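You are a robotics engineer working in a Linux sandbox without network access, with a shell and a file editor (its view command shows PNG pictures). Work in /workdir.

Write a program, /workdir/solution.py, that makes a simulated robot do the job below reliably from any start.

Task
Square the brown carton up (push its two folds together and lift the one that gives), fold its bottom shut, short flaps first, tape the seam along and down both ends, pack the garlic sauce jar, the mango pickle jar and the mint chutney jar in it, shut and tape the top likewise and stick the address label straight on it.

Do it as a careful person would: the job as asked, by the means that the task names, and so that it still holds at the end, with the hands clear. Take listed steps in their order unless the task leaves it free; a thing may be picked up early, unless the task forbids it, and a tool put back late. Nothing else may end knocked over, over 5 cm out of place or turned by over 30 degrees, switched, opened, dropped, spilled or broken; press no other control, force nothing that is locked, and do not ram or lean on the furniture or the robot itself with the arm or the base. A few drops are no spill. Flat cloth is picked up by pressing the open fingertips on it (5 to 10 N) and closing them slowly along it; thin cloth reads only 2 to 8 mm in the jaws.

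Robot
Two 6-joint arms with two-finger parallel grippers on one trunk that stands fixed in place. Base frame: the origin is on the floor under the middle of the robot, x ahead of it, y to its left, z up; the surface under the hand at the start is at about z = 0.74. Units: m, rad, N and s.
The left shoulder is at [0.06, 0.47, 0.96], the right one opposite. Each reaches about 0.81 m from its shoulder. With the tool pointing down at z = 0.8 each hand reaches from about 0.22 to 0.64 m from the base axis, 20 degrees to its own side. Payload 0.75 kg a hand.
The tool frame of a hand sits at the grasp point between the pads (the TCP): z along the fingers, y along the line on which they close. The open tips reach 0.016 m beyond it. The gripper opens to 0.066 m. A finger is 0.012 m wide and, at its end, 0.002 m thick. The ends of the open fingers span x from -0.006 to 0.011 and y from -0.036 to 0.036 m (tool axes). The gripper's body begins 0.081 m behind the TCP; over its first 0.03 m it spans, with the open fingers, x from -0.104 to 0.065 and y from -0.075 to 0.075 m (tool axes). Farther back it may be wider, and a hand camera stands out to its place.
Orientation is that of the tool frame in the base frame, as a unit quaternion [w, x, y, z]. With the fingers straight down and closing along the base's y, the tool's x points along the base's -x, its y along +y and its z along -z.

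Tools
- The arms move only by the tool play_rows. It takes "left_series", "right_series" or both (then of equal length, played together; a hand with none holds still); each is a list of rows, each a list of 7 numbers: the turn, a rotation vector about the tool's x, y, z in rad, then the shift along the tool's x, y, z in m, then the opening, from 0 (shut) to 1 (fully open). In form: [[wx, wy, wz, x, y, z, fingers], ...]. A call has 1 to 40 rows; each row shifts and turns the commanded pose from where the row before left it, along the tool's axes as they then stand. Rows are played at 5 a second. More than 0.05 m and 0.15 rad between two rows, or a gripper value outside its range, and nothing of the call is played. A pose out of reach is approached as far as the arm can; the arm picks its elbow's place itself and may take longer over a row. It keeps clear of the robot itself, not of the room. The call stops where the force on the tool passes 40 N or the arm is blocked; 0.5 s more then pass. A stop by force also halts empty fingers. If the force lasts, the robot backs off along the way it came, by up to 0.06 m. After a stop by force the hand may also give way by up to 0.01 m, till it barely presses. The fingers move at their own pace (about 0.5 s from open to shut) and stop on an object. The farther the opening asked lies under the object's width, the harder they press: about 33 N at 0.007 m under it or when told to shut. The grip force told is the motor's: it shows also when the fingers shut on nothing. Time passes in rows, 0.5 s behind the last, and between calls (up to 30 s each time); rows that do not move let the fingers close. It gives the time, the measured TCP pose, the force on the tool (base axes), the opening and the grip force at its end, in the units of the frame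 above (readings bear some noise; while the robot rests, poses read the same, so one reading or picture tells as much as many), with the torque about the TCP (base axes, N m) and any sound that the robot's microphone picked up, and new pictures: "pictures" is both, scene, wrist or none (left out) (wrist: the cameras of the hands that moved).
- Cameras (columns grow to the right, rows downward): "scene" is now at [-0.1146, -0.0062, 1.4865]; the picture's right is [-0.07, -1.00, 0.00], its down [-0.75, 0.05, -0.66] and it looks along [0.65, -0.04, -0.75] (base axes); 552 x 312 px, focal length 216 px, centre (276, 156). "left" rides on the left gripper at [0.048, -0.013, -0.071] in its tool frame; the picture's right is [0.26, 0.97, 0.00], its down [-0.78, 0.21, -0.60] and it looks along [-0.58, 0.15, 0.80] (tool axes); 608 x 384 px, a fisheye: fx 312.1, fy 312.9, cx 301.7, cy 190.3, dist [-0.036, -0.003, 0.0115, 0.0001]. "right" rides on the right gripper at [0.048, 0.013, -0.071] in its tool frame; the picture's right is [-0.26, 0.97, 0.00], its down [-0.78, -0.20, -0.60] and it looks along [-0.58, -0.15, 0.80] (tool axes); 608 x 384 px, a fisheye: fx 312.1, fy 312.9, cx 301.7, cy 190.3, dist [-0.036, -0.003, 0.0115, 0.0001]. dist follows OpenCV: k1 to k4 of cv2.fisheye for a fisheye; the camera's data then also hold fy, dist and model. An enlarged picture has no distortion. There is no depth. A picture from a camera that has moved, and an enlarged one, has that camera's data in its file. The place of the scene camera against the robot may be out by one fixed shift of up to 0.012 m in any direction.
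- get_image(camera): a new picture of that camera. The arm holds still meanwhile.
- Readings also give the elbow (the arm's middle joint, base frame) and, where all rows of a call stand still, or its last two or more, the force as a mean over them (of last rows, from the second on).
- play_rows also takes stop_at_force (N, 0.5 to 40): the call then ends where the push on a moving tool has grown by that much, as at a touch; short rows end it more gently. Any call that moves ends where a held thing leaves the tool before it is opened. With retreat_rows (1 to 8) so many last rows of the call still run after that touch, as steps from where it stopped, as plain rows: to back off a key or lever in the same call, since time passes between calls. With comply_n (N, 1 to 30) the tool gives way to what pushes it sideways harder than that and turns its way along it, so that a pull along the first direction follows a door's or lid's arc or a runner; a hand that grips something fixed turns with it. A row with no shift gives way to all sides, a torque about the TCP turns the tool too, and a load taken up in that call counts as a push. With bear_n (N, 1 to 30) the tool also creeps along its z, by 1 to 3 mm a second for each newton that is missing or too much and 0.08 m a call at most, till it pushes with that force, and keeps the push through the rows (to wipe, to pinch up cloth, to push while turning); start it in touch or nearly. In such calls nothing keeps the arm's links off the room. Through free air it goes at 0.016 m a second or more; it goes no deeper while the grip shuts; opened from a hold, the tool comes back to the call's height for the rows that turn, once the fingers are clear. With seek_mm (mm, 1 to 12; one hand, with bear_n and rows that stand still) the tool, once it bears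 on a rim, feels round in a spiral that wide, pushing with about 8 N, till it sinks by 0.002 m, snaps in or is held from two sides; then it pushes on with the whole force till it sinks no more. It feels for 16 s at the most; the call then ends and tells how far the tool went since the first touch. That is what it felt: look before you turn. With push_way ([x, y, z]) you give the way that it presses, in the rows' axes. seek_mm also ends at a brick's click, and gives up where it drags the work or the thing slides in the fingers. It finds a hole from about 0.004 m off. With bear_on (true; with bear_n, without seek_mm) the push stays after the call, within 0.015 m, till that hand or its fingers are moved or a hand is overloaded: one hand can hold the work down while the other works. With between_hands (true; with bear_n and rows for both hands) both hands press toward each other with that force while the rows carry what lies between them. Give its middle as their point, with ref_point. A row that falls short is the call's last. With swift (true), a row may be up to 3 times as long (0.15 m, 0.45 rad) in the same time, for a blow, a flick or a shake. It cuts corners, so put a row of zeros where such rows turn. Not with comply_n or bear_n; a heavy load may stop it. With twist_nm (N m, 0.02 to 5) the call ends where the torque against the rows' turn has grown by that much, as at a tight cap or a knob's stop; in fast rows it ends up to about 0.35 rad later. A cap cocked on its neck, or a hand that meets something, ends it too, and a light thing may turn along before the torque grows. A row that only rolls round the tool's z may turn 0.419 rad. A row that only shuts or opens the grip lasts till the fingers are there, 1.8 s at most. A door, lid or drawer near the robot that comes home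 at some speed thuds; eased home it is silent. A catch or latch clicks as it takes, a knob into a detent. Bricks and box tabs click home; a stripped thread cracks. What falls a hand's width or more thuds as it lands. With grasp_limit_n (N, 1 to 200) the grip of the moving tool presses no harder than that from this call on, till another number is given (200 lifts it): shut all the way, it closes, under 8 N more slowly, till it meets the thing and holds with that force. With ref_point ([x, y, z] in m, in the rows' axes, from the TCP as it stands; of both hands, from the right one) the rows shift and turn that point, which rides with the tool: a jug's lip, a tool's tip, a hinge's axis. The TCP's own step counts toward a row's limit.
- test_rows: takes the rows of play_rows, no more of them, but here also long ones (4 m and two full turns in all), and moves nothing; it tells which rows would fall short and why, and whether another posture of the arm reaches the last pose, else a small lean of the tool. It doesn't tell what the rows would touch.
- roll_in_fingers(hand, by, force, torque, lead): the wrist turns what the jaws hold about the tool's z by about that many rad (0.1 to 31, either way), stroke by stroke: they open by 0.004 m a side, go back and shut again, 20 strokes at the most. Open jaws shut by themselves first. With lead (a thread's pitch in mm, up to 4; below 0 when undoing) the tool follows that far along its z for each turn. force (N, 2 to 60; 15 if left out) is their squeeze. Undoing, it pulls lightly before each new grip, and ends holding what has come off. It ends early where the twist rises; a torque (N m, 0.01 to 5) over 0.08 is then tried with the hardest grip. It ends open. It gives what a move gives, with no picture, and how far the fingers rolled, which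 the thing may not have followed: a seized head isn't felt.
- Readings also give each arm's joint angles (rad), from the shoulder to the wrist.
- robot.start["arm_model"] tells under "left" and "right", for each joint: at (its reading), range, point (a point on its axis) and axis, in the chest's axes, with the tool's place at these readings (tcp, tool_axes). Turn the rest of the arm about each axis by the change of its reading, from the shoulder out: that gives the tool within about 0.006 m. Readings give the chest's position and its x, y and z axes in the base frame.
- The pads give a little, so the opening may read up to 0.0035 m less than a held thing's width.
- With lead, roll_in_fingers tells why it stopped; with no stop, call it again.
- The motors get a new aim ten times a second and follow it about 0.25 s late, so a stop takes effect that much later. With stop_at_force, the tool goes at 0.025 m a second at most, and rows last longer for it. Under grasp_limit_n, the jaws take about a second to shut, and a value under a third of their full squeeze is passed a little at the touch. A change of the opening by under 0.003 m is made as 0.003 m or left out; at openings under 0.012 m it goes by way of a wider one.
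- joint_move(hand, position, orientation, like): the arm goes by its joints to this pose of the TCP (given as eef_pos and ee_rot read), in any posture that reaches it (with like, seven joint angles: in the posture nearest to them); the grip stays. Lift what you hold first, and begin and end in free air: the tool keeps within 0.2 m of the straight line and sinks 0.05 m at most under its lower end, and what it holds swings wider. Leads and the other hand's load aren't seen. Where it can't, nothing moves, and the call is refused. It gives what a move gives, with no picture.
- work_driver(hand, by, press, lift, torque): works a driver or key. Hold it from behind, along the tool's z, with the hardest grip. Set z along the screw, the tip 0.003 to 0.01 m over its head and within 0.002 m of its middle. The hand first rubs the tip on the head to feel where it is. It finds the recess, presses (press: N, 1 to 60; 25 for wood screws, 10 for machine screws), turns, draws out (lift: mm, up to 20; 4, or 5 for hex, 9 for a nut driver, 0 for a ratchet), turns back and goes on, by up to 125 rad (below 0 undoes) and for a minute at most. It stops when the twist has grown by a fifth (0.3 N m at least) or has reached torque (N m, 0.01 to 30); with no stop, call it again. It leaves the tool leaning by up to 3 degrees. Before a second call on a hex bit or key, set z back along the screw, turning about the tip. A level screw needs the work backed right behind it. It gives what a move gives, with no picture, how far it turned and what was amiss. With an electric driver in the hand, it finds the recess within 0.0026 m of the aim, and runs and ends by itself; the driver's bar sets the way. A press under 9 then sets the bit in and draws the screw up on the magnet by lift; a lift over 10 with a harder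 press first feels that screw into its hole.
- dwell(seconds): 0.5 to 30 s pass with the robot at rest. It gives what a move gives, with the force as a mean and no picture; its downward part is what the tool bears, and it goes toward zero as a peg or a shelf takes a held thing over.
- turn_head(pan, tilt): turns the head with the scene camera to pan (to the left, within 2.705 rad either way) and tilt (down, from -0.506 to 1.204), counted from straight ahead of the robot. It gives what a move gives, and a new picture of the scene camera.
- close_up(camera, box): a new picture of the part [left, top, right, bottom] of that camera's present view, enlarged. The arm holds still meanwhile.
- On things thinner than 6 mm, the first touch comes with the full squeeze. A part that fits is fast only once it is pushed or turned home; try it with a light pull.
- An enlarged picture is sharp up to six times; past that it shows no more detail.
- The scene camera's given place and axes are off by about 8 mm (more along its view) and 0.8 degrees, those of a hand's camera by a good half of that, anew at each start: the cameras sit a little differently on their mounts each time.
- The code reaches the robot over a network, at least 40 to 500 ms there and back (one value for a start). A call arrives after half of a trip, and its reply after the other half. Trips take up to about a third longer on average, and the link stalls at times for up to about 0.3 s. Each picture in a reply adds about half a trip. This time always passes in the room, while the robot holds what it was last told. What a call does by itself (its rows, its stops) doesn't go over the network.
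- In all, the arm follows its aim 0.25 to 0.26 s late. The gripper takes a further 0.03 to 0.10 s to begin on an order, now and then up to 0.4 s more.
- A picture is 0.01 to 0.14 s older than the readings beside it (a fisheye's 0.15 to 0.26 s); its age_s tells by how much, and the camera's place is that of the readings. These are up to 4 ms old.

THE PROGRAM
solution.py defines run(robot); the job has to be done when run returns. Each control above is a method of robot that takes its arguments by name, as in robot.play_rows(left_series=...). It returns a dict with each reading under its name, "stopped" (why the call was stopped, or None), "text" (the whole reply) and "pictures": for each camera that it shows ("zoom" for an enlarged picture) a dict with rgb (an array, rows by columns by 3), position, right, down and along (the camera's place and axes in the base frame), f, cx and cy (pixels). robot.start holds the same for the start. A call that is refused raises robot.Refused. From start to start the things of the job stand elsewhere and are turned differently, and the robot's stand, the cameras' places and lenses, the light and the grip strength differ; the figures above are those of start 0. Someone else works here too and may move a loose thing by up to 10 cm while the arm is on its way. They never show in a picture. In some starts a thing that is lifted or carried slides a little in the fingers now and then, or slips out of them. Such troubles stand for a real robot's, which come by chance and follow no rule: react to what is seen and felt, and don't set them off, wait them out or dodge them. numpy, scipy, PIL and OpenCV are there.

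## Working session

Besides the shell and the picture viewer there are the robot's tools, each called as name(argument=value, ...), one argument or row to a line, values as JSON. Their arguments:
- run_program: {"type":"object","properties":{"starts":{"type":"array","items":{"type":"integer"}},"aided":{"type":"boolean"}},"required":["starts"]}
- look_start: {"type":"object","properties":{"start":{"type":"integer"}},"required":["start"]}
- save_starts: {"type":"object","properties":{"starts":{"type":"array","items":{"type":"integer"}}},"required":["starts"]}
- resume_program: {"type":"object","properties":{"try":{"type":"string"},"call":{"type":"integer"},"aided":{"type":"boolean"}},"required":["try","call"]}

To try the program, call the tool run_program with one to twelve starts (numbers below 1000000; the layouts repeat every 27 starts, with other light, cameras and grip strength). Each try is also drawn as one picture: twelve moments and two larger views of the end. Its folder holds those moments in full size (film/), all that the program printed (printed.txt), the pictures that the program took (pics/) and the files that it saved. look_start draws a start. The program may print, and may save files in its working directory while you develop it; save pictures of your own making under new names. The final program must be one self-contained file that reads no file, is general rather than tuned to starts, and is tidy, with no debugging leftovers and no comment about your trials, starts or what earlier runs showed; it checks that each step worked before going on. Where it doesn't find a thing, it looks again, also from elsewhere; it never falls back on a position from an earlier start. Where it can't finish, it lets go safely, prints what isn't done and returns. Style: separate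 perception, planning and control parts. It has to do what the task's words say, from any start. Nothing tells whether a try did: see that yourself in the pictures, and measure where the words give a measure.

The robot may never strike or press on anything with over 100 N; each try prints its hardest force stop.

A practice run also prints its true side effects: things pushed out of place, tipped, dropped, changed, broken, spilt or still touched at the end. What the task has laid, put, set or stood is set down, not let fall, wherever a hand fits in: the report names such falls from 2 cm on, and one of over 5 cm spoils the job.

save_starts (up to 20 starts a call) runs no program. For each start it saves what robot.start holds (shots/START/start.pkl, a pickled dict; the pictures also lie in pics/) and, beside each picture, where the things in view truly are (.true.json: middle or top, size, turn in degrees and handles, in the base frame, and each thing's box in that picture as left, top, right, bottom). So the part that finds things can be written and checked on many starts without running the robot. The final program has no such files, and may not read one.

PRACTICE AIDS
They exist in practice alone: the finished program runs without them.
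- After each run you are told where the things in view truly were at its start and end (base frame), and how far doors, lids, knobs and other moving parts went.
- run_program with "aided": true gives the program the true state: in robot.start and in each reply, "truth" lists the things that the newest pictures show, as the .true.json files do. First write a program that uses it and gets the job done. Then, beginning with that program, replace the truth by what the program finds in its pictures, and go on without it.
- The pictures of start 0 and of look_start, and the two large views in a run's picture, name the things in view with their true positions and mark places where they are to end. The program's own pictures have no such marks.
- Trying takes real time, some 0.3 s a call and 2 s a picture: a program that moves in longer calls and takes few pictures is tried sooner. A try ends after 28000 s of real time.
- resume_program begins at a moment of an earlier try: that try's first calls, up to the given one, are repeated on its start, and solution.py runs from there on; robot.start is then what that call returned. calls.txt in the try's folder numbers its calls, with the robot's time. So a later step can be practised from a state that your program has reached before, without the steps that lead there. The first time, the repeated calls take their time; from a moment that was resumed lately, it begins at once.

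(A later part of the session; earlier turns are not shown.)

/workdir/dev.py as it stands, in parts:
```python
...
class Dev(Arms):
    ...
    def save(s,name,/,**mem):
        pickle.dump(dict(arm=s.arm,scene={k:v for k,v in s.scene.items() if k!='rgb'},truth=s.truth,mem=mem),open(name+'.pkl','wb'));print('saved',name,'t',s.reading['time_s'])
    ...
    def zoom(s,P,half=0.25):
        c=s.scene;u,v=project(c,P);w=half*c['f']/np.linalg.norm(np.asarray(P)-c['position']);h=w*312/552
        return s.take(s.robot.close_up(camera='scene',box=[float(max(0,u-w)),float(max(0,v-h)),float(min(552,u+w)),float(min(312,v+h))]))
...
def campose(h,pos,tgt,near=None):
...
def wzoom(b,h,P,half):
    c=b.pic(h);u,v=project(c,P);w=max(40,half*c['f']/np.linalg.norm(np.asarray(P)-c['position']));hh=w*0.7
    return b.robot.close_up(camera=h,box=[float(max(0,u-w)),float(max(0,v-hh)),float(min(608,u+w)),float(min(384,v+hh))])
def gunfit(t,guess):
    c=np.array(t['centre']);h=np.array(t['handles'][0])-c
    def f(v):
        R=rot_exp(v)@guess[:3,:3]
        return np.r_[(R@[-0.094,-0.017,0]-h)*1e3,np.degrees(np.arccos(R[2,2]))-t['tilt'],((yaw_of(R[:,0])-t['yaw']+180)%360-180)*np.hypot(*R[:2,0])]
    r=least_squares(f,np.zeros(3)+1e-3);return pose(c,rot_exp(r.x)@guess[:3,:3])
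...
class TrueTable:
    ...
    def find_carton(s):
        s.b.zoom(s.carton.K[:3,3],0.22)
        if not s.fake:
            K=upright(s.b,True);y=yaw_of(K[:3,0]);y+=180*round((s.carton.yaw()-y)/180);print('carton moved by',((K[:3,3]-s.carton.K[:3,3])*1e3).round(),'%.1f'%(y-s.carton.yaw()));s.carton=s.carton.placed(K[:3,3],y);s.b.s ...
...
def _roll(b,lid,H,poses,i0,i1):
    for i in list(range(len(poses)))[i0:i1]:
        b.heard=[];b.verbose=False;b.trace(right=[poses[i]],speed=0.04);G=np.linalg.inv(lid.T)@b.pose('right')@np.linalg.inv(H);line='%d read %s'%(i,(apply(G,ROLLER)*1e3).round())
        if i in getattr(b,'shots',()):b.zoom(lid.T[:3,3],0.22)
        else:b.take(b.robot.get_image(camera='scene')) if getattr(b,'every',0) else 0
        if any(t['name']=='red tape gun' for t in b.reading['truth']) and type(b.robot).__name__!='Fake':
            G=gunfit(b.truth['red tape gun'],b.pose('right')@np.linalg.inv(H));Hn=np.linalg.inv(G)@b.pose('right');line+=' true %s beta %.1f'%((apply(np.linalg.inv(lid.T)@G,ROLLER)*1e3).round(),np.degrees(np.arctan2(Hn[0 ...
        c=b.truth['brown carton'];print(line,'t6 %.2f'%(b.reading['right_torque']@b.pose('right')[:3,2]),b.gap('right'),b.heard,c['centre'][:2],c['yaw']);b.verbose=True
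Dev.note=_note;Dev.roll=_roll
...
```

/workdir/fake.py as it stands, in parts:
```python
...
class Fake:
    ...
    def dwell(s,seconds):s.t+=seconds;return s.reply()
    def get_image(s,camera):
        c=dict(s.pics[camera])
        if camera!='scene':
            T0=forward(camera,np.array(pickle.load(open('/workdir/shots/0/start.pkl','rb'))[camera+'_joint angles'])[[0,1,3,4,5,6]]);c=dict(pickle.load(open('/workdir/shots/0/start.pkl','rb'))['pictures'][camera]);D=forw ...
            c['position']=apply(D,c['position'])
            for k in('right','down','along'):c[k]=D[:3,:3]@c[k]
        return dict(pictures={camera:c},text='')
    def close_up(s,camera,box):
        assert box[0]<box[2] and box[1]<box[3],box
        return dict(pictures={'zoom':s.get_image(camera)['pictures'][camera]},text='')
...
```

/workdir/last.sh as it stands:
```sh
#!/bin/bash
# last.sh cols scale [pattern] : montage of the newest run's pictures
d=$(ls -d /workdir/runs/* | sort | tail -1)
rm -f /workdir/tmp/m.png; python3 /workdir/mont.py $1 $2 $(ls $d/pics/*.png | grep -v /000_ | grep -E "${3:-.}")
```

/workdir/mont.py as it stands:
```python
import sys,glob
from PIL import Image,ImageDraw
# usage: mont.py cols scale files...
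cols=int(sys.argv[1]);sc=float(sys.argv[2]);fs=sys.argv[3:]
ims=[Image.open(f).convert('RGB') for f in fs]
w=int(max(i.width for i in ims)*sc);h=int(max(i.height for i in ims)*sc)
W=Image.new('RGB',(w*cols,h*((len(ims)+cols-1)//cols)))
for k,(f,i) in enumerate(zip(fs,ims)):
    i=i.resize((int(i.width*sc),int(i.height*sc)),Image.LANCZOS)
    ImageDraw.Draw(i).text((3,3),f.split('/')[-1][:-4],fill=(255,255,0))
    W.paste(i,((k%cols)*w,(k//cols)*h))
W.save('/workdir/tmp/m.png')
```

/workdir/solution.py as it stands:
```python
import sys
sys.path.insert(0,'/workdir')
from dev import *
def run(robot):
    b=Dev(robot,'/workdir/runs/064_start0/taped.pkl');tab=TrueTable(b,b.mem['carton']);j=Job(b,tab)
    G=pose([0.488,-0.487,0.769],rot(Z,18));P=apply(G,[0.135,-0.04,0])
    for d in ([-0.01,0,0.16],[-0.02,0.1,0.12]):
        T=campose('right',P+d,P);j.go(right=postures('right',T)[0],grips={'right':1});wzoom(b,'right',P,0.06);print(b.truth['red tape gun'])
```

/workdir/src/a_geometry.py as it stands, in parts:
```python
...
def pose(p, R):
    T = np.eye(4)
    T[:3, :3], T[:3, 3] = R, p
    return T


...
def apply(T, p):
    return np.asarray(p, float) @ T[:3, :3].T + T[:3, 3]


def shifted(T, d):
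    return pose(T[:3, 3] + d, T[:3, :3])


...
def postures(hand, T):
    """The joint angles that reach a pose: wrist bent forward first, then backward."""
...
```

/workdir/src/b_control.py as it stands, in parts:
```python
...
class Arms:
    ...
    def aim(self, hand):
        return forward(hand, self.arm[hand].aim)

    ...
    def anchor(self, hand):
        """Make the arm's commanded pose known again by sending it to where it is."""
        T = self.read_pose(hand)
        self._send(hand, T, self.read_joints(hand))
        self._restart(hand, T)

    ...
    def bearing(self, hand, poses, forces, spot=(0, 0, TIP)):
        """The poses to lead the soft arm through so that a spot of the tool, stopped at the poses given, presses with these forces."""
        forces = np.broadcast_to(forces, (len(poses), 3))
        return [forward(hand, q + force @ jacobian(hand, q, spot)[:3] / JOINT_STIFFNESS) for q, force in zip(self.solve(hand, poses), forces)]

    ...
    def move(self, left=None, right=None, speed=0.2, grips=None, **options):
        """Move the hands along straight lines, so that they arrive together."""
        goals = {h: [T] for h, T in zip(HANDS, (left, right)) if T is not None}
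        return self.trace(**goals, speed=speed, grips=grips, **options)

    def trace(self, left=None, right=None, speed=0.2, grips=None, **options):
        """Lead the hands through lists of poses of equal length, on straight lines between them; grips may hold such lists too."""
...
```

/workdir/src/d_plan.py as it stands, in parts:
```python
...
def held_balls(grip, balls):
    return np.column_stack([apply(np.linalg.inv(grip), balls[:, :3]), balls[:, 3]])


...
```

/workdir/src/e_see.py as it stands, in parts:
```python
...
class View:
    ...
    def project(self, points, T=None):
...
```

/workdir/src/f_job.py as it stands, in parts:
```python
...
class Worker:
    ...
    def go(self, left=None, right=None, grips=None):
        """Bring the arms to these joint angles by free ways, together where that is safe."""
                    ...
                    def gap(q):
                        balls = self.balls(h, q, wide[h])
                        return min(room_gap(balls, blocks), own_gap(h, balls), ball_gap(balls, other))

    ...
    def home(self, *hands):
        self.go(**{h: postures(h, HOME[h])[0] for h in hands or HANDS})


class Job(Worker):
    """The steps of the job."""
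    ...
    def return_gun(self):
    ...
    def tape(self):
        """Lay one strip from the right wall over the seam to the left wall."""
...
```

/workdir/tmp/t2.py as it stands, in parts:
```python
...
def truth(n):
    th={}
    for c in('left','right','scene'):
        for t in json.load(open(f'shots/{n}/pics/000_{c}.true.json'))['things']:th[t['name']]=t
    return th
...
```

View /workdir/tmp/m.png

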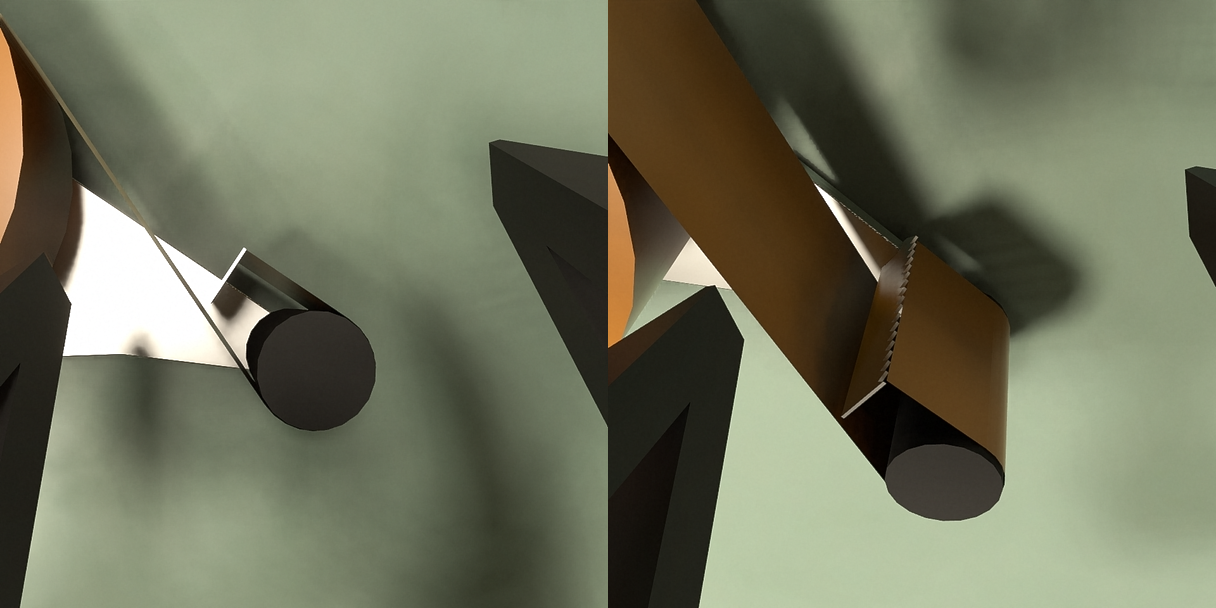

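```bash
cd /workdir; for r in 060 061 062 063; do echo == $r; cat runs/${r}_start0/solution.py | tail -22; grep -v "^sq\|NOTE \['heard: rip" runs/${r}_start0/printed.txt | cut -c1-170 | tail -32; done
```

```text
== 060
from dev import *
def run(robot):
    b=Dev(robot,'/workdir/runs/059_start0/more.pkl');H=b.mem['H'];fake=type(robot).__name__=='Fake'
    for h in HANDS:b.anchor(h)
    K=pose([0.419,-0.083,0.861],rot(Z,-96));gun=Taper(b,K,H);rep=gun.rep;s=gun.s
    b.move(right=gun(-0.3,0.14,80))
    tab=TrueTable(b);w=Worker(b,tab);tab.skip=('red tape gun',);tab.K=K;tab.ends=(FLAP,0);ch=[]
    for f,t in itertools.product((1,-1),(70,80)):
        R=axes(lean(-s,t),y=f*np.cross(Z,s));at=lambda a:put([0,0,TIP],gun.c+a*s-0.04*Z,R)
        ch.append(([shifted(at(0.14),0.1*Z),at(0.14),at(0.05),at(-0.03),at(-0.105),at(-0.05),shifted(at(0.02),0.15*Z)],0,(f,t)))
    l=best(find_ways('left',ch,1.0,tab.blocks()));w.go(left=l.path[0]);b.trace(left=l.poses[1:],speed=0.08);tab.K=None
    b.goto(left=HOME['left']);b.zoom([0.4,-0.3,0.9],0.25)
    K=pose([0.397,-0.30,0.861],rot(Z,-96)) if fake else upright(b)
    gun=Taper(b,K,H);rep=gun.rep
    b.move(right=gun(0.02,0.05,60));b.save('moved',H=H,K=K)
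    b.move(right=gun(0.02,0.008,60),speed=0.04);rep('press')
    b.trace(right=[gun(0.02,0.03,60),gun(0.02,0.021,60),gun(0.075,0.021,50)],speed=0.04);rep('hover')
    b.trace(right=[gun(0.075,0.008,45),gun(0.1,0.008,25)],speed=0.04);rep('edge')
    b.trace(right=[gun(0.112,0.012,22),gun(0.124,0.004,20),gun(0.122,-0.01,20),gun(0.114,-0.05,20)],speed=0.03);rep('down')
    b.save('down',H=H,K=K)
    for psi in(30,40,50):b.move(right=gun(0.116,-0.05,psi),speed=0.04);rep(psi,False)
    b.move(right=gun(0.15,0.1,70),speed=0.06);b.move(right=gun(-0.1,0.2,80));rep('away')
 [((-1, 70), 0.3), ((-1, 70), 0.3), ((-1, 80), 0.17), ((-1, 80), 0.17)]
K [ 0.3957 -0.2907  0.8608] yaw -93.9 z [-0.0004 -0.009  -1.    ] n 7 res 0.0023
saved moved t 305.0
press sq=87.9 bb=90.3 fb=90.3 lb=89.9 rb=89.9 C[0.324, -0.283, 0.861] y-94 t90 l e[ 1  0 -4] F[ 7 -1  5] r e[-2  2  8] F[ 0  4 10]
     read roller s 0.0192 r -0.0025 up 0.0167 psi 59.3 true s 0.0140 r 0.0043 up 0.0131 beta 18.8
hover sq=87.9 bb=90.3 fb=90.3 lb=89.9 rb=89.9 C[0.325, -0.283, 0.861] y-94 t90 l e[ 0  0 -5] F[ 5 -2  3] r e[-4 -1 -3] F[ -6 -16  -6]
     read roller s 0.0752 r 0.0048 up 0.0168 psi 50.6 true s 0.0703 r 0.0121 up 0.0132 beta 18.6
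NOTE ['heard: snap, rip, rip']
edge sq=87.9 bb=90.3 fb=90.2 lb=89.9 rb=89.9 C[0.325, -0.283, 0.861] y-94 t90 l e[ 0  0 -5] F[ 4 -2  2] r e[-3  0  3] F[ -8 -22  -1]
     read roller s 0.0982 r 0.0014 up 0.0134 psi 24.2 true s 0.0914 r 0.0078 up 0.0131 beta 18.9
down sq=87.9 bb=90.2 fb=90.2 lb=89.9 C[0.323, -0.295, 0.861] y-93 t90 l e[ 0  0 -5] F[ 4 -1  1] r e[-3  1 -3] F[ 2  8 -1]
     read roller s 0.1159 r 0.0029 up -0.0549 psi 20.6 true s 0.1089 r 0.0101 up -0.0598 beta 18.8
saved down t 319.2
30 sq=87.9 bb=90.2 fb=90.2 lb=89.9 rb=89.9 C[0.323, -0.297, 0.861] y-93 t90 l e[ 0  0 -5] F[ 3 -1  1] r e[-4  1 -4] F[ 7 25 -9]
     read roller s 0.1179 r 0.0039 up -0.0564 psi 30.8 
40 sq=87.9 bb=90.2 fb=90.2 lb=89.9 rb=89.9 C[0.323, -0.297, 0.861] y-93 t90 l e[ 0  0 -5] F[ 3 -1  1] r e[-2  1 -3] F[ 6 21 -8]
     read roller s 0.1179 r 0.0026 up -0.0543 psi 40.5 
50 sq=87.9 bb=90.2 fb=90.2 lb=89.9 rb=89.9 C[0.323, -0.297, 0.861] y-93 t90 l e[ 0  0 -5] F[ 4 -1  0] r e[-3 -1 -2] F[ 6 20 -7]
     read roller s 0.1158 r 0.0027 up -0.0530 psi 50.4 
NOTE ['heard: snap']
away sq=87.9 bb=90.2 fb=90.2 lb=89.9 rb=89.9 C[0.323, -0.297, 0.861] y-93 t90 l e[-1  1 -5] F[ 3 -1  1] r e[-1  2 -3] F[  0   0 -12]
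     read roller s -0.0987 r 0.0025 up 0.1971 psi 79.9 true s -0.0996 r 0.0070 up 0.1932 beta 18.6
== 061
import sys
sys.path.insert(0,'/workdir')
from dev import *
def run(robot):
    b=Dev(robot,'/workdir/runs/057_start0/held.pkl');H=b.mem['H']
    K=pose([0.421,-0.083,0.861],rot(Z,-96));gun=Taper(b,K,H);rep=gun.rep
    def log(t,h='right'):
        r=b.reading;q=b.read_joints(h);qc=inverse(h,b.arm[h].command,q)
        print(t,'lag',((q-qc)*1e3).round().astype(int),'tau',(jacobian(h,q).T@np.r_[r[h+'_wrist_force'],r[h+'_torque']]).round(2),'F',r[h+'_wrist_force'],'gap',b.gap(h))
    b.move(right=gun(-0.14,-0.045,97));log('free')
    for a in(-0.125,-0.117,-0.11,-0.103,-0.096,-0.089,-0.08):
        b.move(right=gun(a,-0.045,97),speed=0.04);log(a)
    rep('pressed')
    b.trace(right=[gun(-0.135,-0.045,97),gun(-0.135,0.03,90),gun(-0.06,0.04,60)]);log('free')
    for up in(0.03,0.022,0.018,0.014,0.01,0.005,0.0,-0.005):
        b.move(right=gun(-0.06,up,60),speed=0.04);log(up)
    rep('pressed')
    T=b.aim('left');log('l','left')
    for d in(0.005,0.01):b.move(left=shifted(T,-d*Z),speed=0.04);log('l','left')
free lag [ -2   7 -14  24  -2 -17] tau [ 0.63 -0.57 -1.04 -0.23  0.02  0.12] F [-0.6, 2.4, 1.7] gap 0.0219
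-0.125 lag [ -6   4  13  12  -9 -11] tau [-2.57  1.02  4.91  1.66  1.19 -0.07] F [-5.7, -12.0, -5.8] gap 0.0219
-0.117 lag [ -9   5  14  14  -4 -23] tau [-2.93  1.27  5.67  1.79  1.52 -0.34] F [-6.6, -13.6, -6.1] gap 0.0219
-0.11 lag [-14   6  15  14  -4 -33] tau [-3.63  1.35  6.15  1.86  1.94 -0.53] F [-6.5, -15.4, -6.1] gap 0.0219
-0.103 lag [-16  10  17  11  -1 -35] tau [-3.99  1.62  6.81  2.05  2.14 -0.65] F [-7.0, -16.9, -6.7] gap 0.0219
-0.096 lag [-14   6  21  13   3 -44] tau [-4.25  1.49  6.65  1.9   2.4  -0.76] F [-6.4, -17.2, -6.2] gap 0.0221
-0.089 lag [-17   7  19  13  -2 -46] tau [-4.13  0.94  6.31  1.84  2.48 -0.67] F [-7.1, -17.5, -5.1] gap 0.0227
-0.08 lag [-17   5  18  18   1 -56] tau [-5.08  1.05  6.71  1.93  2.91 -0.81] F [-6.0, -19.5, -5.2] gap 0.0227
pressed sq=87.9 bb=89.5 fb=90.3 ft=-1.4 lb=90 rb=90 C[0.35, -0.073, 0.861] y-96 t90 l e[ 5 -3 19] F[ 5  0 21] r e[ 1 -6 -6] F[ -6 -20  -5]
     read roller s -0.0955 r -0.0002 up -0.0533 psi 93.8 true s -0.1211 r 0.0036 up -0.0606 beta 19.5
free lag [ -4   4  22  17 -12  17] tau [-4.36  0.98  4.11  2.18  3.52  0.29] F [-5.5, -18.8, -9.3] gap 0.0219
0.03 lag [ -4  18 -17  22   5   2] tau [ 0.42 -0.95 -1.21 -0.36 -0.33  0.18] F [0.9, 3.0, 2.7] gap 0.0219
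0.022 lag [ -3  15 -10  13   7  -2] tau [ 0.98 -0.46 -1.42 -0.44 -0.85  0.03] F [2.0, 5.9, 3.0] gap 0.0219
0.018 lag [ -3  13 -18  11   8 -14] tau [ 1.75 -1.68 -2.45 -0.93 -1.12  0.04] F [1.6, 7.5, 5.8] gap 0.0219
0.014 lag [ -1  11 -22   4  10 -19] tau [ 1.61 -2.53 -2.77 -1.23 -0.87 -0.11] F [1.2, 6.7, 7.5] gap 0.0219
0.01 lag [ -1   9 -21  -9  10 -24] tau [ 2.81 -4.51 -4.91 -2.46 -1.67 -0.21] F [2.5, 11.5, 13.1] gap 0.0219
0.005 lag [ -1   5 -24 -17  10 -33] tau [ 3.26 -5.2  -5.55 -2.83 -1.93 -0.28] F [2.7, 12.7, 14.9] gap 0.0219
0.0 lag [ -1   0 -26 -23  11 -43] tau [ 3.06 -6.5  -6.21 -3.42 -1.66 -0.47] F [2.6, 12.0, 17.6] gap 0.0219
-0.005 lag [ -1  -4 -30 -26  13 -50] tau [ 2.32 -7.73 -6.51 -3.93 -1.07 -0.61] F [2.3, 9.6, 19.5] gap 0.0219
pressed sq=87.9 bb=90.1 fb=90.4 ft=-1.4 lb=90 rb=90 C[0.35, -0.073, 0.861] y-96 t90 l e[ 6 -3 19] F[10 -4 20] r e[ 0  4 20] F[ 2 10 20]
     read roller s -0.0597 r -0.0075 up 0.0156 psi 58.9 true s -0.0682 r -0.0106 up 0.0133 beta 22.2
l lag [ -9 -28 -12  24  -3  10] tau [ -3.11 -12.57  -9.4    2.34  -2.39   0.13] F [9.8, -3.8, 20.2] gap 0.0653
l lag [ -9 -33 -17  19   5  18] tau [ -2.82 -14.69  -9.78   2.36  -1.77   0.15] F [6.9, -0.7, 24.1] gap 0.0653
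l lag [-11 -38 -20  23   6  17] tau [ -4.54 -18.03 -12.32   2.64  -2.42   0.24] F [11.1, -1.4, 30.0] gap 0.0659
== 062
import sys
sys.path.insert(0,'/workdir')
from dev import *
def run(robot):
    b=Dev(robot,'/workdir/runs/057_start0/held.pkl');H=b.mem['H'];b.verbose=False
    K=pose([0.421,-0.083,0.861],rot(Z,-96));gun=Taper(b,K,H);rep=gun.rep
    def log(t,h='right'):
        r=b.reading;q=b.read_joints(h);qc=inverse(h,b.arm[h].command,q)
        print(t,'lag',((q-qc)*1e3).round().astype(int)[[0,5]],'tau',(jacobian(h,q).T@np.r_[r[h+'_wrist_force'],r[h+'_torque']]).round(2)[[0,5]],b.gap(h),re.findall('heard.*',r['text']))
        return 'rip' in re.sub('grip','',r['text'])
    for psi,up in((97,-0.025),(110,-0.025),(125,-0.025),(125,-0.045),(115,-0.036)):
        b.trace(right=[gun(-0.15,0.0,110),gun(-0.16,0.07,100),gun(-0.15,0,psi),gun(-0.135,up,psi)]);log(('free',psi,up))
        for a in(-0.121,-0.116,-0.111,-0.105,-0.097,-0.087):
            b.move(right=gun(a,up,psi),speed=0.04)
            if log(a):break
        rep('pressed',at=-0.08)
     read roller s -0.1153 r -0.0000 up -0.0340 psi 94.8 true s -0.1214 r 0.0041 up -0.0367 beta 19.6
('free', 110, -0.025) lag [-17 -10] tau [-0.09  0.05] 0.0219 ['heard: snap']
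-0.121 lag [ -9 -16] tau [-2.19 -0.06] 0.0219 []
-0.116 lag [-11 -20] tau [-2.11 -0.16] 0.0219 []
-0.111 lag [-12 -41] tau [-3.31 -0.43] 0.0219 []
-0.105 lag [-21 -46] tau [-3.38 -0.58] 0.0219 ['heard: rip']
pressed sq=87.9 bb=89.6 fb=90.3 ft=-1.4 lb=90 rb=90 C[0.35, -0.073, 0.861] y-96 t90 l e[ 5 -3 19] F[ 2  1 20] r e[ 2 -5 -6] F[ -9 -15  -5]
     read roller s -0.1169 r -0.0010 up -0.0353 psi 107.5 true s -0.1221 r -0.0004 up -0.0386 beta 20.0
('free', 125, -0.025) lag [ -5 -33] tau [-0.19 -0.01] 0.0219 ['heard: snap']
-0.121 lag [  1 -15] tau [-1.74 -0.14] 0.0219 []
-0.116 lag [ -2 -30] tau [-2.5  -0.31] 0.0219 []
-0.111 lag [ -8 -44] tau [-3.31 -0.6 ] 0.0219 ['heard: rip']
pressed sq=87.9 bb=89.6 fb=90.3 ft=-1.3 lb=90 rb=90 C[0.35, -0.073, 0.861] y-96 t90 l e[ 5 -3 19] F[ 2  2 20] r e[ 1 -2 -5] F[ -9 -15  -4]
     read roller s -0.1177 r -0.0003 up -0.0355 psi 122.7 true s -0.1211 r -0.0025 up -0.0382 beta 20.5
('free', 125, -0.045) lag [-15 -12] tau [-0.34 -0.04] 0.0219 ['heard: snap']
-0.121 lag [-10 -10] tau [-1.57 -0.12] 0.0219 []
-0.116 lag [ -6 -12] tau [-1.77 -0.09] 0.0219 []
-0.111 lag [-10 -31] tau [-3.1  -0.46] 0.0219 []
-0.105 lag [-13 -49] tau [-3.99 -0.73] 0.0219 []
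-0.097 lag [-14 -59] tau [-4.14 -0.84] 0.0227 []
-0.087 lag [-13 -58] tau [-3.61 -0.71] 0.023 []
pressed sq=87.9 bb=89.7 fb=90.3 ft=-1.3 lb=90 rb=90 C[0.35, -0.073, 0.861] y-96 t90 l e[ 5 -3 19] F[ 0  2 19] r e[-1 -5 -6] F[ -9 -15   0]
     read roller s -0.0998 r 0.0011 up -0.0580 psi 121.8 true s -0.1214 r 0.0048 up -0.0764 beta 19.6
('free', 115, -0.036) lag [ 14 -19] tau [0.23 0.05] 0.0221 []
-0.121 lag [  2 -19] tau [-1.97  0.01] 0.0221 []
-0.116 lag [  1 -16] tau [-1.94 -0.09] 0.0221 []
-0.111 lag [  0 -30] tau [-2.4  -0.25] 0.0221 []
-0.105 lag [ -4 -35] tau [-2.89 -0.55] 0.0221 []
-0.097 lag [ -8 -50] tau [-3.79 -0.68] 0.0224 []
-0.087 lag [-12 -62] tau [-4.04 -0.8 ] 0.0227 []
pressed sq=88 bb=89.7 fb=90.3 ft=-1.2 lb=90 rb=90 C[0.35, -0.073, 0.861] y-96 t90 l e[ 5 -3 19] F[ 0  4 19] r e[ 0 -5 -5] F[ -7 -16  -3]
     read roller s -0.1007 r -0.0004 up -0.0465 psi 111.9 true s -0.1219 r -0.0101 up -0.0625 beta 23.9
== 063
import sys
sys.path.insert(0,'/workdir')
from dev import *
def run(robot):
    b=Dev(robot);cal0(b);tab=TrueTable(b);w=Worker(b,tab);w.home('left')
    c=np.array(b.scene['position']);P=np.array([0.40,-0.2,1.08]);v=unit(P-c);log=[]
    z=unit(np.cross(v,Z));z=z if z[1]>0 else -z
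    for name,R in(('x',axes(z,x=-v)),('y',axes(z,y=v))):
        T=put([0,0,-0.07],P,R);w.go(right=max(postures('right',T),key=lambda q:ease('right',q)))
        for g in(1,0.72,0.3):
            b.grip(right=g);p=b.zoom(P,0.17)['pictures']['zoom'];log.append((name,g,b.pose('right'),p))
    pickle.dump(log,open('log.pkl','wb'))
```

```bash
cd /workdir; cat > solution.py <<'E'
import sys
sys.path.insert(0,'/workdir')
from dev import *
def run(robot):
    r=robot.get_image(camera='left');robot.get_image(camera='right')
    s=robot.get_image(camera='scene');c=s['pictures']['scene']
    u,v=project(c,[0.31,-0.02,0.95]);robot.close_up(camera='scene',box=[float(u-50),float(v-35),float(u+50),float(v+35)])
    pickle.dump({k:v for k,v in robot.dwell(seconds=0.5).items() if k!='pictures'},open('r.pkl','wb'))
E
```

```text
(no output)
```

resume_program(
  try="064_start0",
  call=182,
  aided=true,
)

```text
start 0: the program ran to its end; ended at 327 s after 5 calls; force stops 0; side effects: carton back bottom is still touched; tape gun is still touched; tape gun does not stay where it was left; picture: runs/066_start0/film.png
truly, at the start (base frame, m): brown carton middle [0.442, -0.068, 0.742], turned -69.0 degrees; garlic sauce jar middle [0.42, 0.348, 0.782], turned -90.0 degrees; brown carton inside top [0.401, -0.085, 0.813], turned -69.0 degrees; mango pickle jar middle [0.42, 0.268, 0.782], turned -90.0 degrees; mint chutney jar middle [0.42, 0.188, 0.782], turned -90.0 degrees; address label middle [0.56, 0.224, 0.815], turned -101.0 degrees; brown carton left bottom flap middle [0.353, -0.066, 0.748], turned to 0.0 degrees (shut 90.0, open 0.0); brown carton front bottom flap middle [0.362, -0.1, 0.742], turned to 0.0 degrees (shut 90.0, open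 0.0); brown carton left wall middle [0.429, -0.036, 0.748], turned to 2.0 degrees (shut 90.0, open 0.0); brown carton left top flap middle [0.506, -0.006, 0.748], turned to 0.0 degrees (shut 90.0, open 0.0); brown carton front top flap middle [0.523, -0.037, 0.742], turned to 0.0 degrees (shut 90.0, open 0.0); brown carton back bottom flap middle [0.413, -0.23, 0.751], turned to 0.0 degrees (shut 90.0, open 0.0); brown carton back wall middle [0.493, -0.199, 0.751], turned to 178.0 degrees (shut 90.0, open 0.0); preserves board middle [0.42, 0.268, 0.744], turned -90.0 degrees; brown carton back top flap middle [0.574, -0.167, 0.751], turned to 0.0 degrees (shut 90.0, open 0.0); label feeder middle [0.592, 0.217, 0.777], turned -101.0 degrees
truly, at the end (base frame, m): brown carton middle [0.35, -0.169, 0.861], turned -41.0 degrees; garlic sauce jar middle [0.42, 0.348, 0.782], turned -90.0 degrees; brown carton inside top [0.397, -0.114, 0.906], turned -41.0 degrees; mango pickle jar middle [0.42, 0.268, 0.782], turned -90.0 degrees; mint chutney jar middle [0.42, 0.188, 0.782], turned -90.0 degrees; address label middle [0.56, 0.224, 0.815], turned -101.0 degrees; brown carton back bottom flap middle [0.425, -0.092, 0.912], turned to 90.3 degrees (shut 90.0, open 0.0); red tape gun middle [0.232, 0.03, 1.014], turned -43.0 degrees; brown carton front bottom flap middle [0.373, -0.142, 0.912], turned to 90.3 degrees (shut 90.0, open 0.0); brown carton back wall middle [0.449, -0.065, 0.861], turned to 92.8 degrees (shut 90.0, open 0.0); brown carton left bottom flap middle [0.345, -0.071, 0.908], turned to 90.0 degrees (shut 90.0, open 0.0); brown carton right bottom flap middle [0.454, -0.162, 0.908], turned to 90.0 degrees (shut 90.0, open 0.0); brown carton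 left wall middle [0.319, -0.046, 0.861], turned to 87.3 degrees (shut 90.0, open 0.0); brown carton right wall middle [0.48, -0.187, 0.861], turned to 87.2 degrees (shut 90.0, open 0.0); brown carton back top flap middle [0.449, -0.065, 0.775], turned to 0.4 degrees (shut 90.0, open 0.0); brown carton left top flap middle [0.319, -0.046, 0.779], turned to 0.0 degrees (shut 90.0, open 0.0)
truly, parts that move: brown carton left bottom flap turns from 90 (shut) to 0 (open) degrees: 0 at the start, 0 to 90 on the way, 90 at the end; brown carton front bottom flap turns from 90 (shut) to 0 (open) degrees: 0 at the start, 0 to 90.3 on the way, 90.3 at the end; brown carton left wall turns from 90 (shut) to 0 (open) degrees: 2 at the start, 2 to 87.6 on the way, 87.3 at the end; brown carton left top flap turns from 90 (shut) to 0 (open) degrees: 0 at the start, 0 to 0 on the way, 0 at the end; brown carton front top flap turns from 90 (shut) to 0 (open) degrees: 0 at the start, 0 to 1.1 on the way, 1.1 at the end; brown carton back bottom flap turns from 90 (shut) to 0 (open) degrees: 0 at the start, 0 to 90.3 on the way, 90.3 at the end; brown carton back wall turns from 90 (shut) to 0 (open) degrees: 178 at the start, 92.4 to 178 on the way, 92.8 at the end; brown carton back top flap turns from 90 (shut) to 0 (open) degrees: 0 at the start, 0 to 0.7 on the way, 0.4 at the end
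```

```bash
cd /workdir; ./last.sh 2 1.1; ls runs/066_start0/pics
```

```text
224_zoom.json
224_zoom.png
225_left.json
225_left.png
226_right.json
226_right.png
227_scene.json
227_scene.png
228_zoom.json
228_zoom.png
```

View /workdir/tmp/m.png

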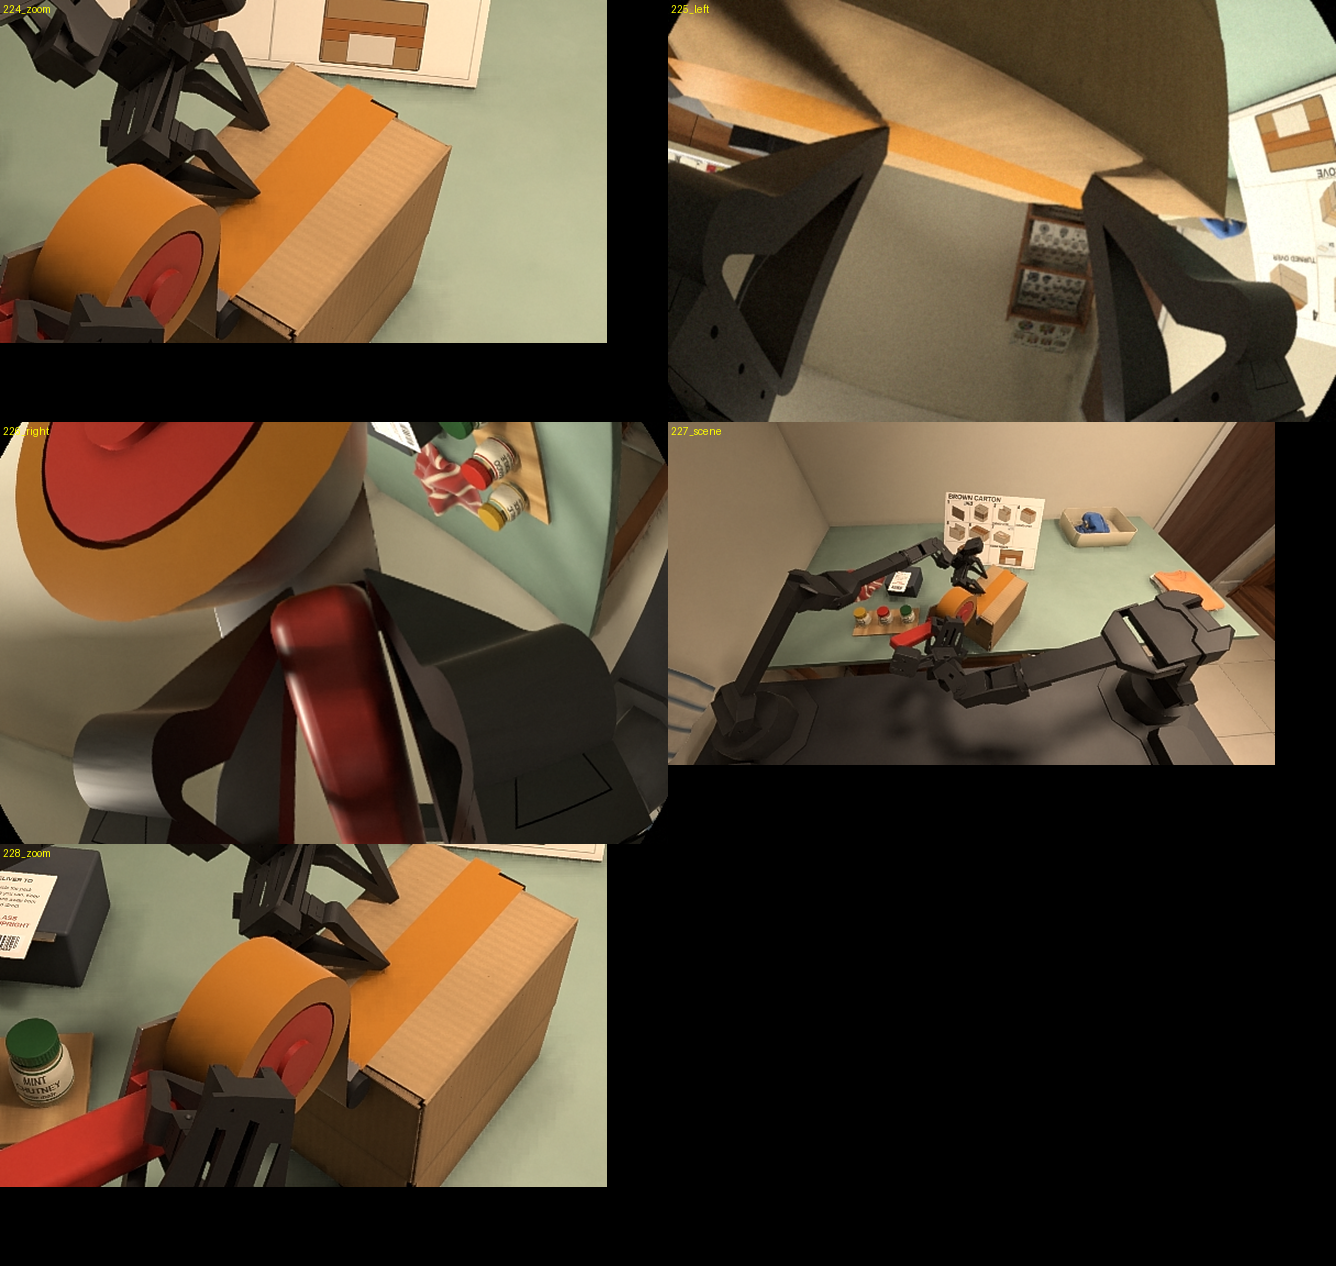

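```bash
cd /workdir; cat > solution.py <<'E'
import sys
sys.path.insert(0,'/workdir')
from dev import *
def run(robot):
    b=Dev(robot,'/workdir/runs/064_start0/slid.pkl');tab=TrueTable(b,b.mem['carton']);j=Job(b,tab)
    class Stop(Exception):pass
    def roll(lid,H,poses,i0,i1):
        if i1 is None:
            b.save('cross',H=H,carton=tab.carton);raise Stop
        b.trace(right=poses[i0:i1],speed=0.05)
    b.roll=roll
    try:j.tape()
    except Stop:pass
    H=j.gun_grip;lid=Lid(tab.carton);spot=apply(np.linalg.inv(H),ROLLER)
    def at(x,z,psi,fx=0,fz=0):
        T=lid.T@put(ROLLER,[x,0,z],rot(Y,psi)@np.column_stack([X,Z,-Y]))@H
        b.heard=[];b.verbose=False;b.trace(right=b.bearing('right',[T],lid.T[:3,:3]@[fx,0,fz],spot),speed=0.04)
        G=np.linalg.inv(lid.T)@b.pose('right')@np.linalg.inv(H);line='%s read %s'%((x,z,psi,fx),(apply(G,ROLLER)*1e3).round())
        if not tab.fake:
            G=gunfit(b.truth['red tape gun'],b.pose('right')@np.linalg.inv(H));Hn=np.linalg.inv(G)@b.pose('right');line+=' true %s beta %.1f'%((apply(np.linalg.inv(lid.T)@G,ROLLER)*1e3).round(),np.degrees(np.arctan2(Hn[0,2],-Hn[2,2])))
        c=b.truth['brown carton'];print(line,'t6 %.2f'%(b.reading['right_torque']@b.pose('right')[:3,2]),b.gap('right'),b.heard,c['centre'][:2],c['yaw'])
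    at(-0.1,0.014,38,0,-6);at(-0.11,0.024,36);at(-0.135,0.015,35);at(-0.135,-0.03,35)
    at(-0.123,-0.03,35,6);at(-0.123,-0.045,35,6);at(-0.123,-0.03,35,6);at(-0.123,-0.015,35,6);at(-0.123,-0.005,35,6);at(-0.123,-0.015,35,6);at(-0.123,-0.03,35,6)
    b.zoom(lid.T[:3,3],0.2)
    at(-0.135,-0.015,20);at(-0.123,-0.005,20,6);at(-0.123,-0.02,20,6);at(-0.123,-0.04,20,6)
    at(-0.14,-0.04,30);at(-0.18,0.06,50);b.zoom(lid.T[:3,3],0.2)
E
python3 fake.py 0 runs/064_start0/slid.pkl | tail -4
```

```text
(-0.123, -0.04, 20, 6) read [-115.   -1.  -33.] t6 0.00 0.0 [] [0.352, -0.171] -42.0
(-0.14, -0.04, 30, 0) read [-143.    2.  -38.] t6 0.00 0.0 [] [0.352, -0.171] -42.0
(-0.18, 0.06, 50, 0) read [-182.    2.   63.] t6 0.00 0.0 [] [0.352, -0.171] -42.0
dry run ok: t=96 calls=39
```

resume_program(
  try="064_start0",
  call=141,
  aided=true,
)

```text
start 0: the program ran to its end; ended at 332 s after 46 calls; force stops 0; side effects: carton back bottom is still touched; tape gun is still touched; picture: runs/067_start0/film.png
truly, at the start (base frame, m): brown carton middle [0.442, -0.068, 0.742], turned -69.0 degrees; garlic sauce jar middle [0.42, 0.348, 0.782], turned -90.0 degrees; brown carton inside top [0.401, -0.085, 0.813], turned -69.0 degrees; mango pickle jar middle [0.42, 0.268, 0.782], turned -90.0 degrees; mint chutney jar middle [0.42, 0.188, 0.782], turned -90.0 degrees; address label middle [0.56, 0.224, 0.815], turned -101.0 degrees; brown carton left bottom flap middle [0.353, -0.066, 0.748], turned to 0.0 degrees (shut 90.0, open 0.0); brown carton front bottom flap middle [0.362, -0.1, 0.742], turned to 0.0 degrees (shut 90.0, open 0.0); brown carton left wall middle [0.429, -0.036, 0.748], turned to 2.0 degrees (shut 90.0, open 0.0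); brown carton left top flap middle [0.506, -0.006, 0.748], turned to 0.0 degrees (shut 90.0, open 0.0); brown carton front top flap middle [0.523, -0.037, 0.742], turned to 0.0 degrees (shut 90.0, open 0.0); brown carton back bottom flap middle [0.413, -0.23, 0.751], turned to 0.0 degrees (shut 90.0, open 0.0); brown carton back wall middle [0.493, -0.199, 0.751], turned to 178.0 degrees (shut 90.0, open 0.0); preserves board middle [0.42, 0.268, 0.744], turned -90.0 degrees; brown carton back top flap middle [0.574, -0.167, 0.751], turned to 0.0 degrees (shut 90.0, open 0.0); label feeder middle [0.592, 0.217, 0.777], turned -101.0 degrees
truly, at the end (base frame, m): brown carton middle [0.352, -0.171, 0.861], turned -42.0 degrees; garlic sauce jar middle [0.42, 0.348, 0.782], turned -90.0 degrees; brown carton inside top [0.399, -0.117, 0.906], turned -42.0 degrees; mango pickle jar middle [0.42, 0.268, 0.782], turned -90.0 degrees; mint chutney jar middle [0.42, 0.188, 0.782], turned -90.0 degrees; address label middle [0.56, 0.224, 0.815], turned -101.0 degrees; brown carton back bottom flap middle [0.428, -0.094, 0.912], turned to 90.3 degrees (shut 90.0, open 0.0); red tape gun middle [0.217, 0.038, 1.1], turned -42.0 degrees; brown carton front bottom flap middle [0.376, -0.144, 0.912], turned to 90.2 degrees (shut 90.0, open 0.0); brown carton left bottom flap middle [0.347, -0.073, 0.908], turned to 90.0 degrees (shut 90.0, open 0.0); brown carton back wall middle [0.451, -0.067, 0.861], turned to 92.4 degrees (shut 90.0, open 0.0); brown carton right bottom flap middle [0.456, -0.165, 0.908], turned to 90.0 degrees (shut 90.0, open 0.0); brown carton left wall middle [0.322, -0.048, 0.861], turned to 87.6 degrees (shut 90.0, open 0.0); brown carton right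 wall middle [0.482, -0.19, 0.861], turned to 87.6 degrees (shut 90.0, open 0.0); brown carton left top flap middle [0.322, -0.048, 0.779], turned to 0.0 degrees (shut 90.0, open 0.0); brown carton front top flap middle [0.352, -0.171, 0.775], turned to 0.7 degrees (shut 90.0, open 0.0)
truly, parts that move: brown carton left bottom flap turns from 90 (shut) to 0 (open) degrees: 0 at the start, 0 to 90 on the way, 90 at the end; brown carton front bottom flap turns from 90 (shut) to 0 (open) degrees: 0 at the start, 0 to 90.3 on the way, 90.2 at the end; brown carton left wall turns from 90 (shut) to 0 (open) degrees: 2 at the start, 2 to 87.6 on the way, 87.6 at the end; brown carton left top flap turns from 90 (shut) to 0 (open) degrees: 0 at the start, 0 to 0 on the way, 0 at the end; brown carton front top flap turns from 90 (shut) to 0 (open) degrees: 0 at the start, 0 to 0.8 on the way, 0.7 at the end; brown carton back bottom flap turns from 90 (shut) to 0 (open) degrees: 0 at the start, 0 to 90.3 on the way, 90.3 at the end; brown carton back wall turns from 90 (shut) to 0 (open) degrees: 178 at the start, 92.4 to 178 on the way, 92.4 at the end; brown carton back top flap turns from 90 (shut) to 0 (open) degrees: 0 at the start, 0 to 0 on the way, 0 at the end
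H [-0.0363 -0.0143 -0.0091] [ 0.5814  0.0405 -0.8126] [-0.0056 -0.9985 -0.0538] beta 35.6
tape [(0, 0.94), ((-0.06, 0, 0, 50, 1), 0.75), ((0.0, 0.03, -60, 50, 1), 0.06)]
H [-0.0361 -0.0193 -0.0106] [ 0.5968 -0.0009 -0.8024] [-0.0014 -1.      0.0001] beta 36.6
NOTE ['heard: rip, rip, rip']
NOTE ['heard: rip']
NOTE ['heard: rip, rip, rip, rip']
saved cross t 305.8
(-0.1, 0.014, 38, 0) read [-103.   -1.    8.] true [-96.  -2.  14.] beta 37.0 t6 -0.45 0.0224 ['rip'] [0.352, -0.171] -42.0
(-0.11, 0.024, 36, 0) read [-117.   -3.   14.] true [-118.   -4.   11.] beta 37.2 t6 0.27 0.0219 [] [0.352, -0.171] -42.0
(-0.135, 0.015, 35, 0) read [-141.   -4.    8.] true [-141.   -6.    6.] beta 37.2 t6 0.21 0.0219 [] [0.352, -0.171] -42.0
(-0.135, -0.03, 35, 0) read [-144.   -4.  -38.] true [-145.   -6.  -41.] beta 36.9 t6 0.24 0.0219 [] [0.352, -0.171] -42.0
(-0.123, -0.03, 35, 6) read [-121.   -3.  -34.] true [-124.   -4.  -38.] beta 37.2 t6 0.51 0.0219 ['rip'] [0.352, -0.171] -42.0
(-0.123, -0.045, 35, 6) read [-121.   -3.  -47.] true [-123.   -5.  -51.] beta 37.2 t6 0.40 0.0219 [] [0.352, -0.171] -42.0
(-0.123, -0.03, 35, 6) read [-120.   -5.  -39.] true [-123.   -6.  -42.] beta 37.3 t6 0.57 0.0219 [] [0.352, -0.171] -42.0
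(-0.123, -0.015, 35, 6) read [-120.   -6.  -24.] true [-122.   -8.  -28.] beta 37.1 t6 0.60 0.0219 [] [0.352, -0.171] -42.0
(-0.123, -0.005, 35, 6) read [-121.   -5.  -12.] true [-123.   -6.  -16.] beta 37.2 t6 0.44 0.0219 [] [0.352, -0.171] -42.0
(-0.123, -0.015, 35, 6) read [-120.   -5.  -17.] true [-123.   -6.  -22.] beta 37.5 t6 0.44 0.0219 [] [0.352, -0.171] -42.0
(-0.123, -0.03, 35, 6) read [-120.   -6.  -32.] true [-122.   -6.  -36.] beta 37.3 t6 0.45 0.0219 [] [0.352, -0.171] -42.0
(-0.135, -0.015, 20, 0) read [-140.   -3.  -26.] true [-142.   -4.  -32.] beta 37.6 t6 0.28 0.0219 [] [0.352, -0.171] -42.0
(-0.123, -0.005, 20, 6) read [-119.   -5.  -13.] true [-121.   -5.  -17.] beta 37.5 t6 0.47 0.0219 [] [0.352, -0.171] -42.0
(-0.123, -0.02, 20, 6) read [-120.   -4.  -24.] true [-121.   -5.  -30.] beta 37.4 t6 0.30 0.0219 [] [0.352, -0.171] -42.0
(-0.123, -0.04, 20, 6) read [-120.   -4.  -43.] true [-121.   -5.  -48.] beta 37.5 t6 0.35 0.0219 [] [0.352, -0.171] -42.0
(-0.14, -0.04, 30, 0) read [-145.   -2.  -48.] true [-147.   -4.  -52.] beta 37.2 t6 0.13 0.0219 [] [0.352, -0.171] -42.0
(-0.18, 0.06, 50, 0) read [-187.   -4.   52.] true [-191.   -6.   48.] beta 37.3 t6 0.19 0.0219 ['snap'] [0.352, -0.171] -42.0
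```

```bash
cd /workdir; ls runs/067_start0/pics | tail -6; python3 mont.py 2 1.2 $(ls runs/067_start0/pics/*zoom.png | tail -2); grep -n "" runs/067_start0/calls.txt | tail -24 | cut -d: -f2 | tr '\n' ';'
```

```text
197_zoom.json
197_zoom.png
221_zoom.json
221_zoom.png
228_zoom.json
228_zoom.png
164 294.5 s play_rows;165 300.8 s play_rows;166 302.1 s play_rows;167 303.4 s play_rows;168 305.8 s play_rows;169 307.3 s play_rows;170 308.6 s play_rows;171 310.1 s play_rows;172 312.0 s play_rows;173 313.3 s play_rows;174 314.3 s play_rows;175 315.4 s play_rows;176 316.5 s play_rows;177 317.5 s play_rows;178 318.6 s play_rows;179 319.7 s play_rows;180 319.9 s close_up;181 322.0 s play_rows;182 323.3 s play_rows;183 324.4 s play_rows;184 325.6 s play_rows;185 327.1 s play_rows;186 331.4 s play_rows;187 331.6 s close_up;
```

View /workdir/tmp/m.png

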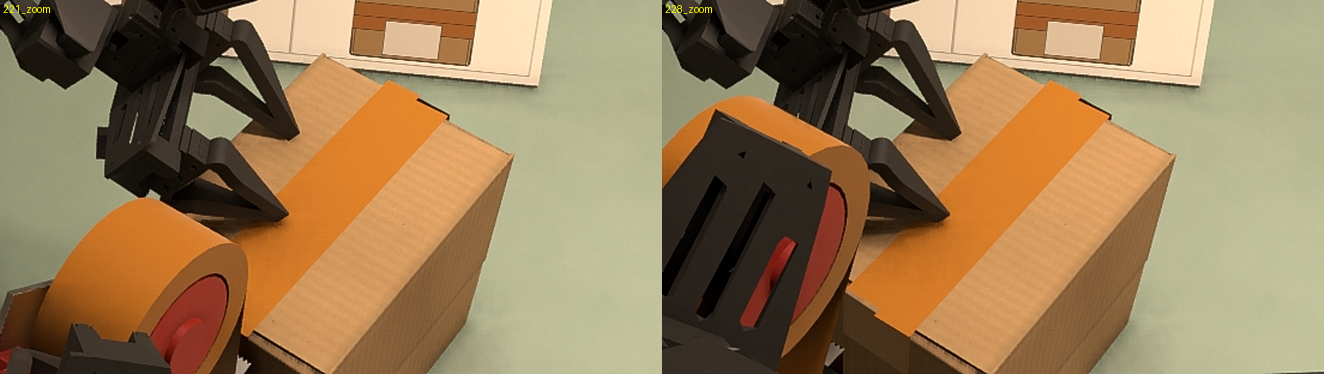

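```bash
cd /workdir; cat > solution.py <<'E'
import sys
sys.path.insert(0,'/workdir')
from dev import *
def run(robot):
    b=Dev(robot,'/workdir/runs/067_start0/cross.pkl');tab=TrueTable(b,b.mem['carton']);j=Job(b,tab);tab.gun_lifted=True
    j.gun_grip=b.mem['H'];j.load['right']=held_balls(j.gun_grip,GUN_BALLS)
    for h in HANDS:b.anchor(h)
    b.move(left=shifted(b.aim('left'),0.06*Z),speed=0.06);j.home('left');j.return_gun();j.home('right');tab.find_carton();K=tab.carton.K
    b.save('taped',carton=tab.carton)
    for h,s in(('left',-1),('right',1)):
        P=apply(K,[s*0.109,0,0.02]);T=campose(h,P+K[:3,:3]@[s*0.15,0.1*(s<0)-0.06*(s>0),0.16],P)
        j.go(**{h:postures(h,T)[0]});wzoom(b,h,P,0.1)
E
python3 fake.py 0 runs/067_start0/cross.pkl | tail -4
```

```text
saved taped t 32.8
dry run ok: t=40 calls=13
```

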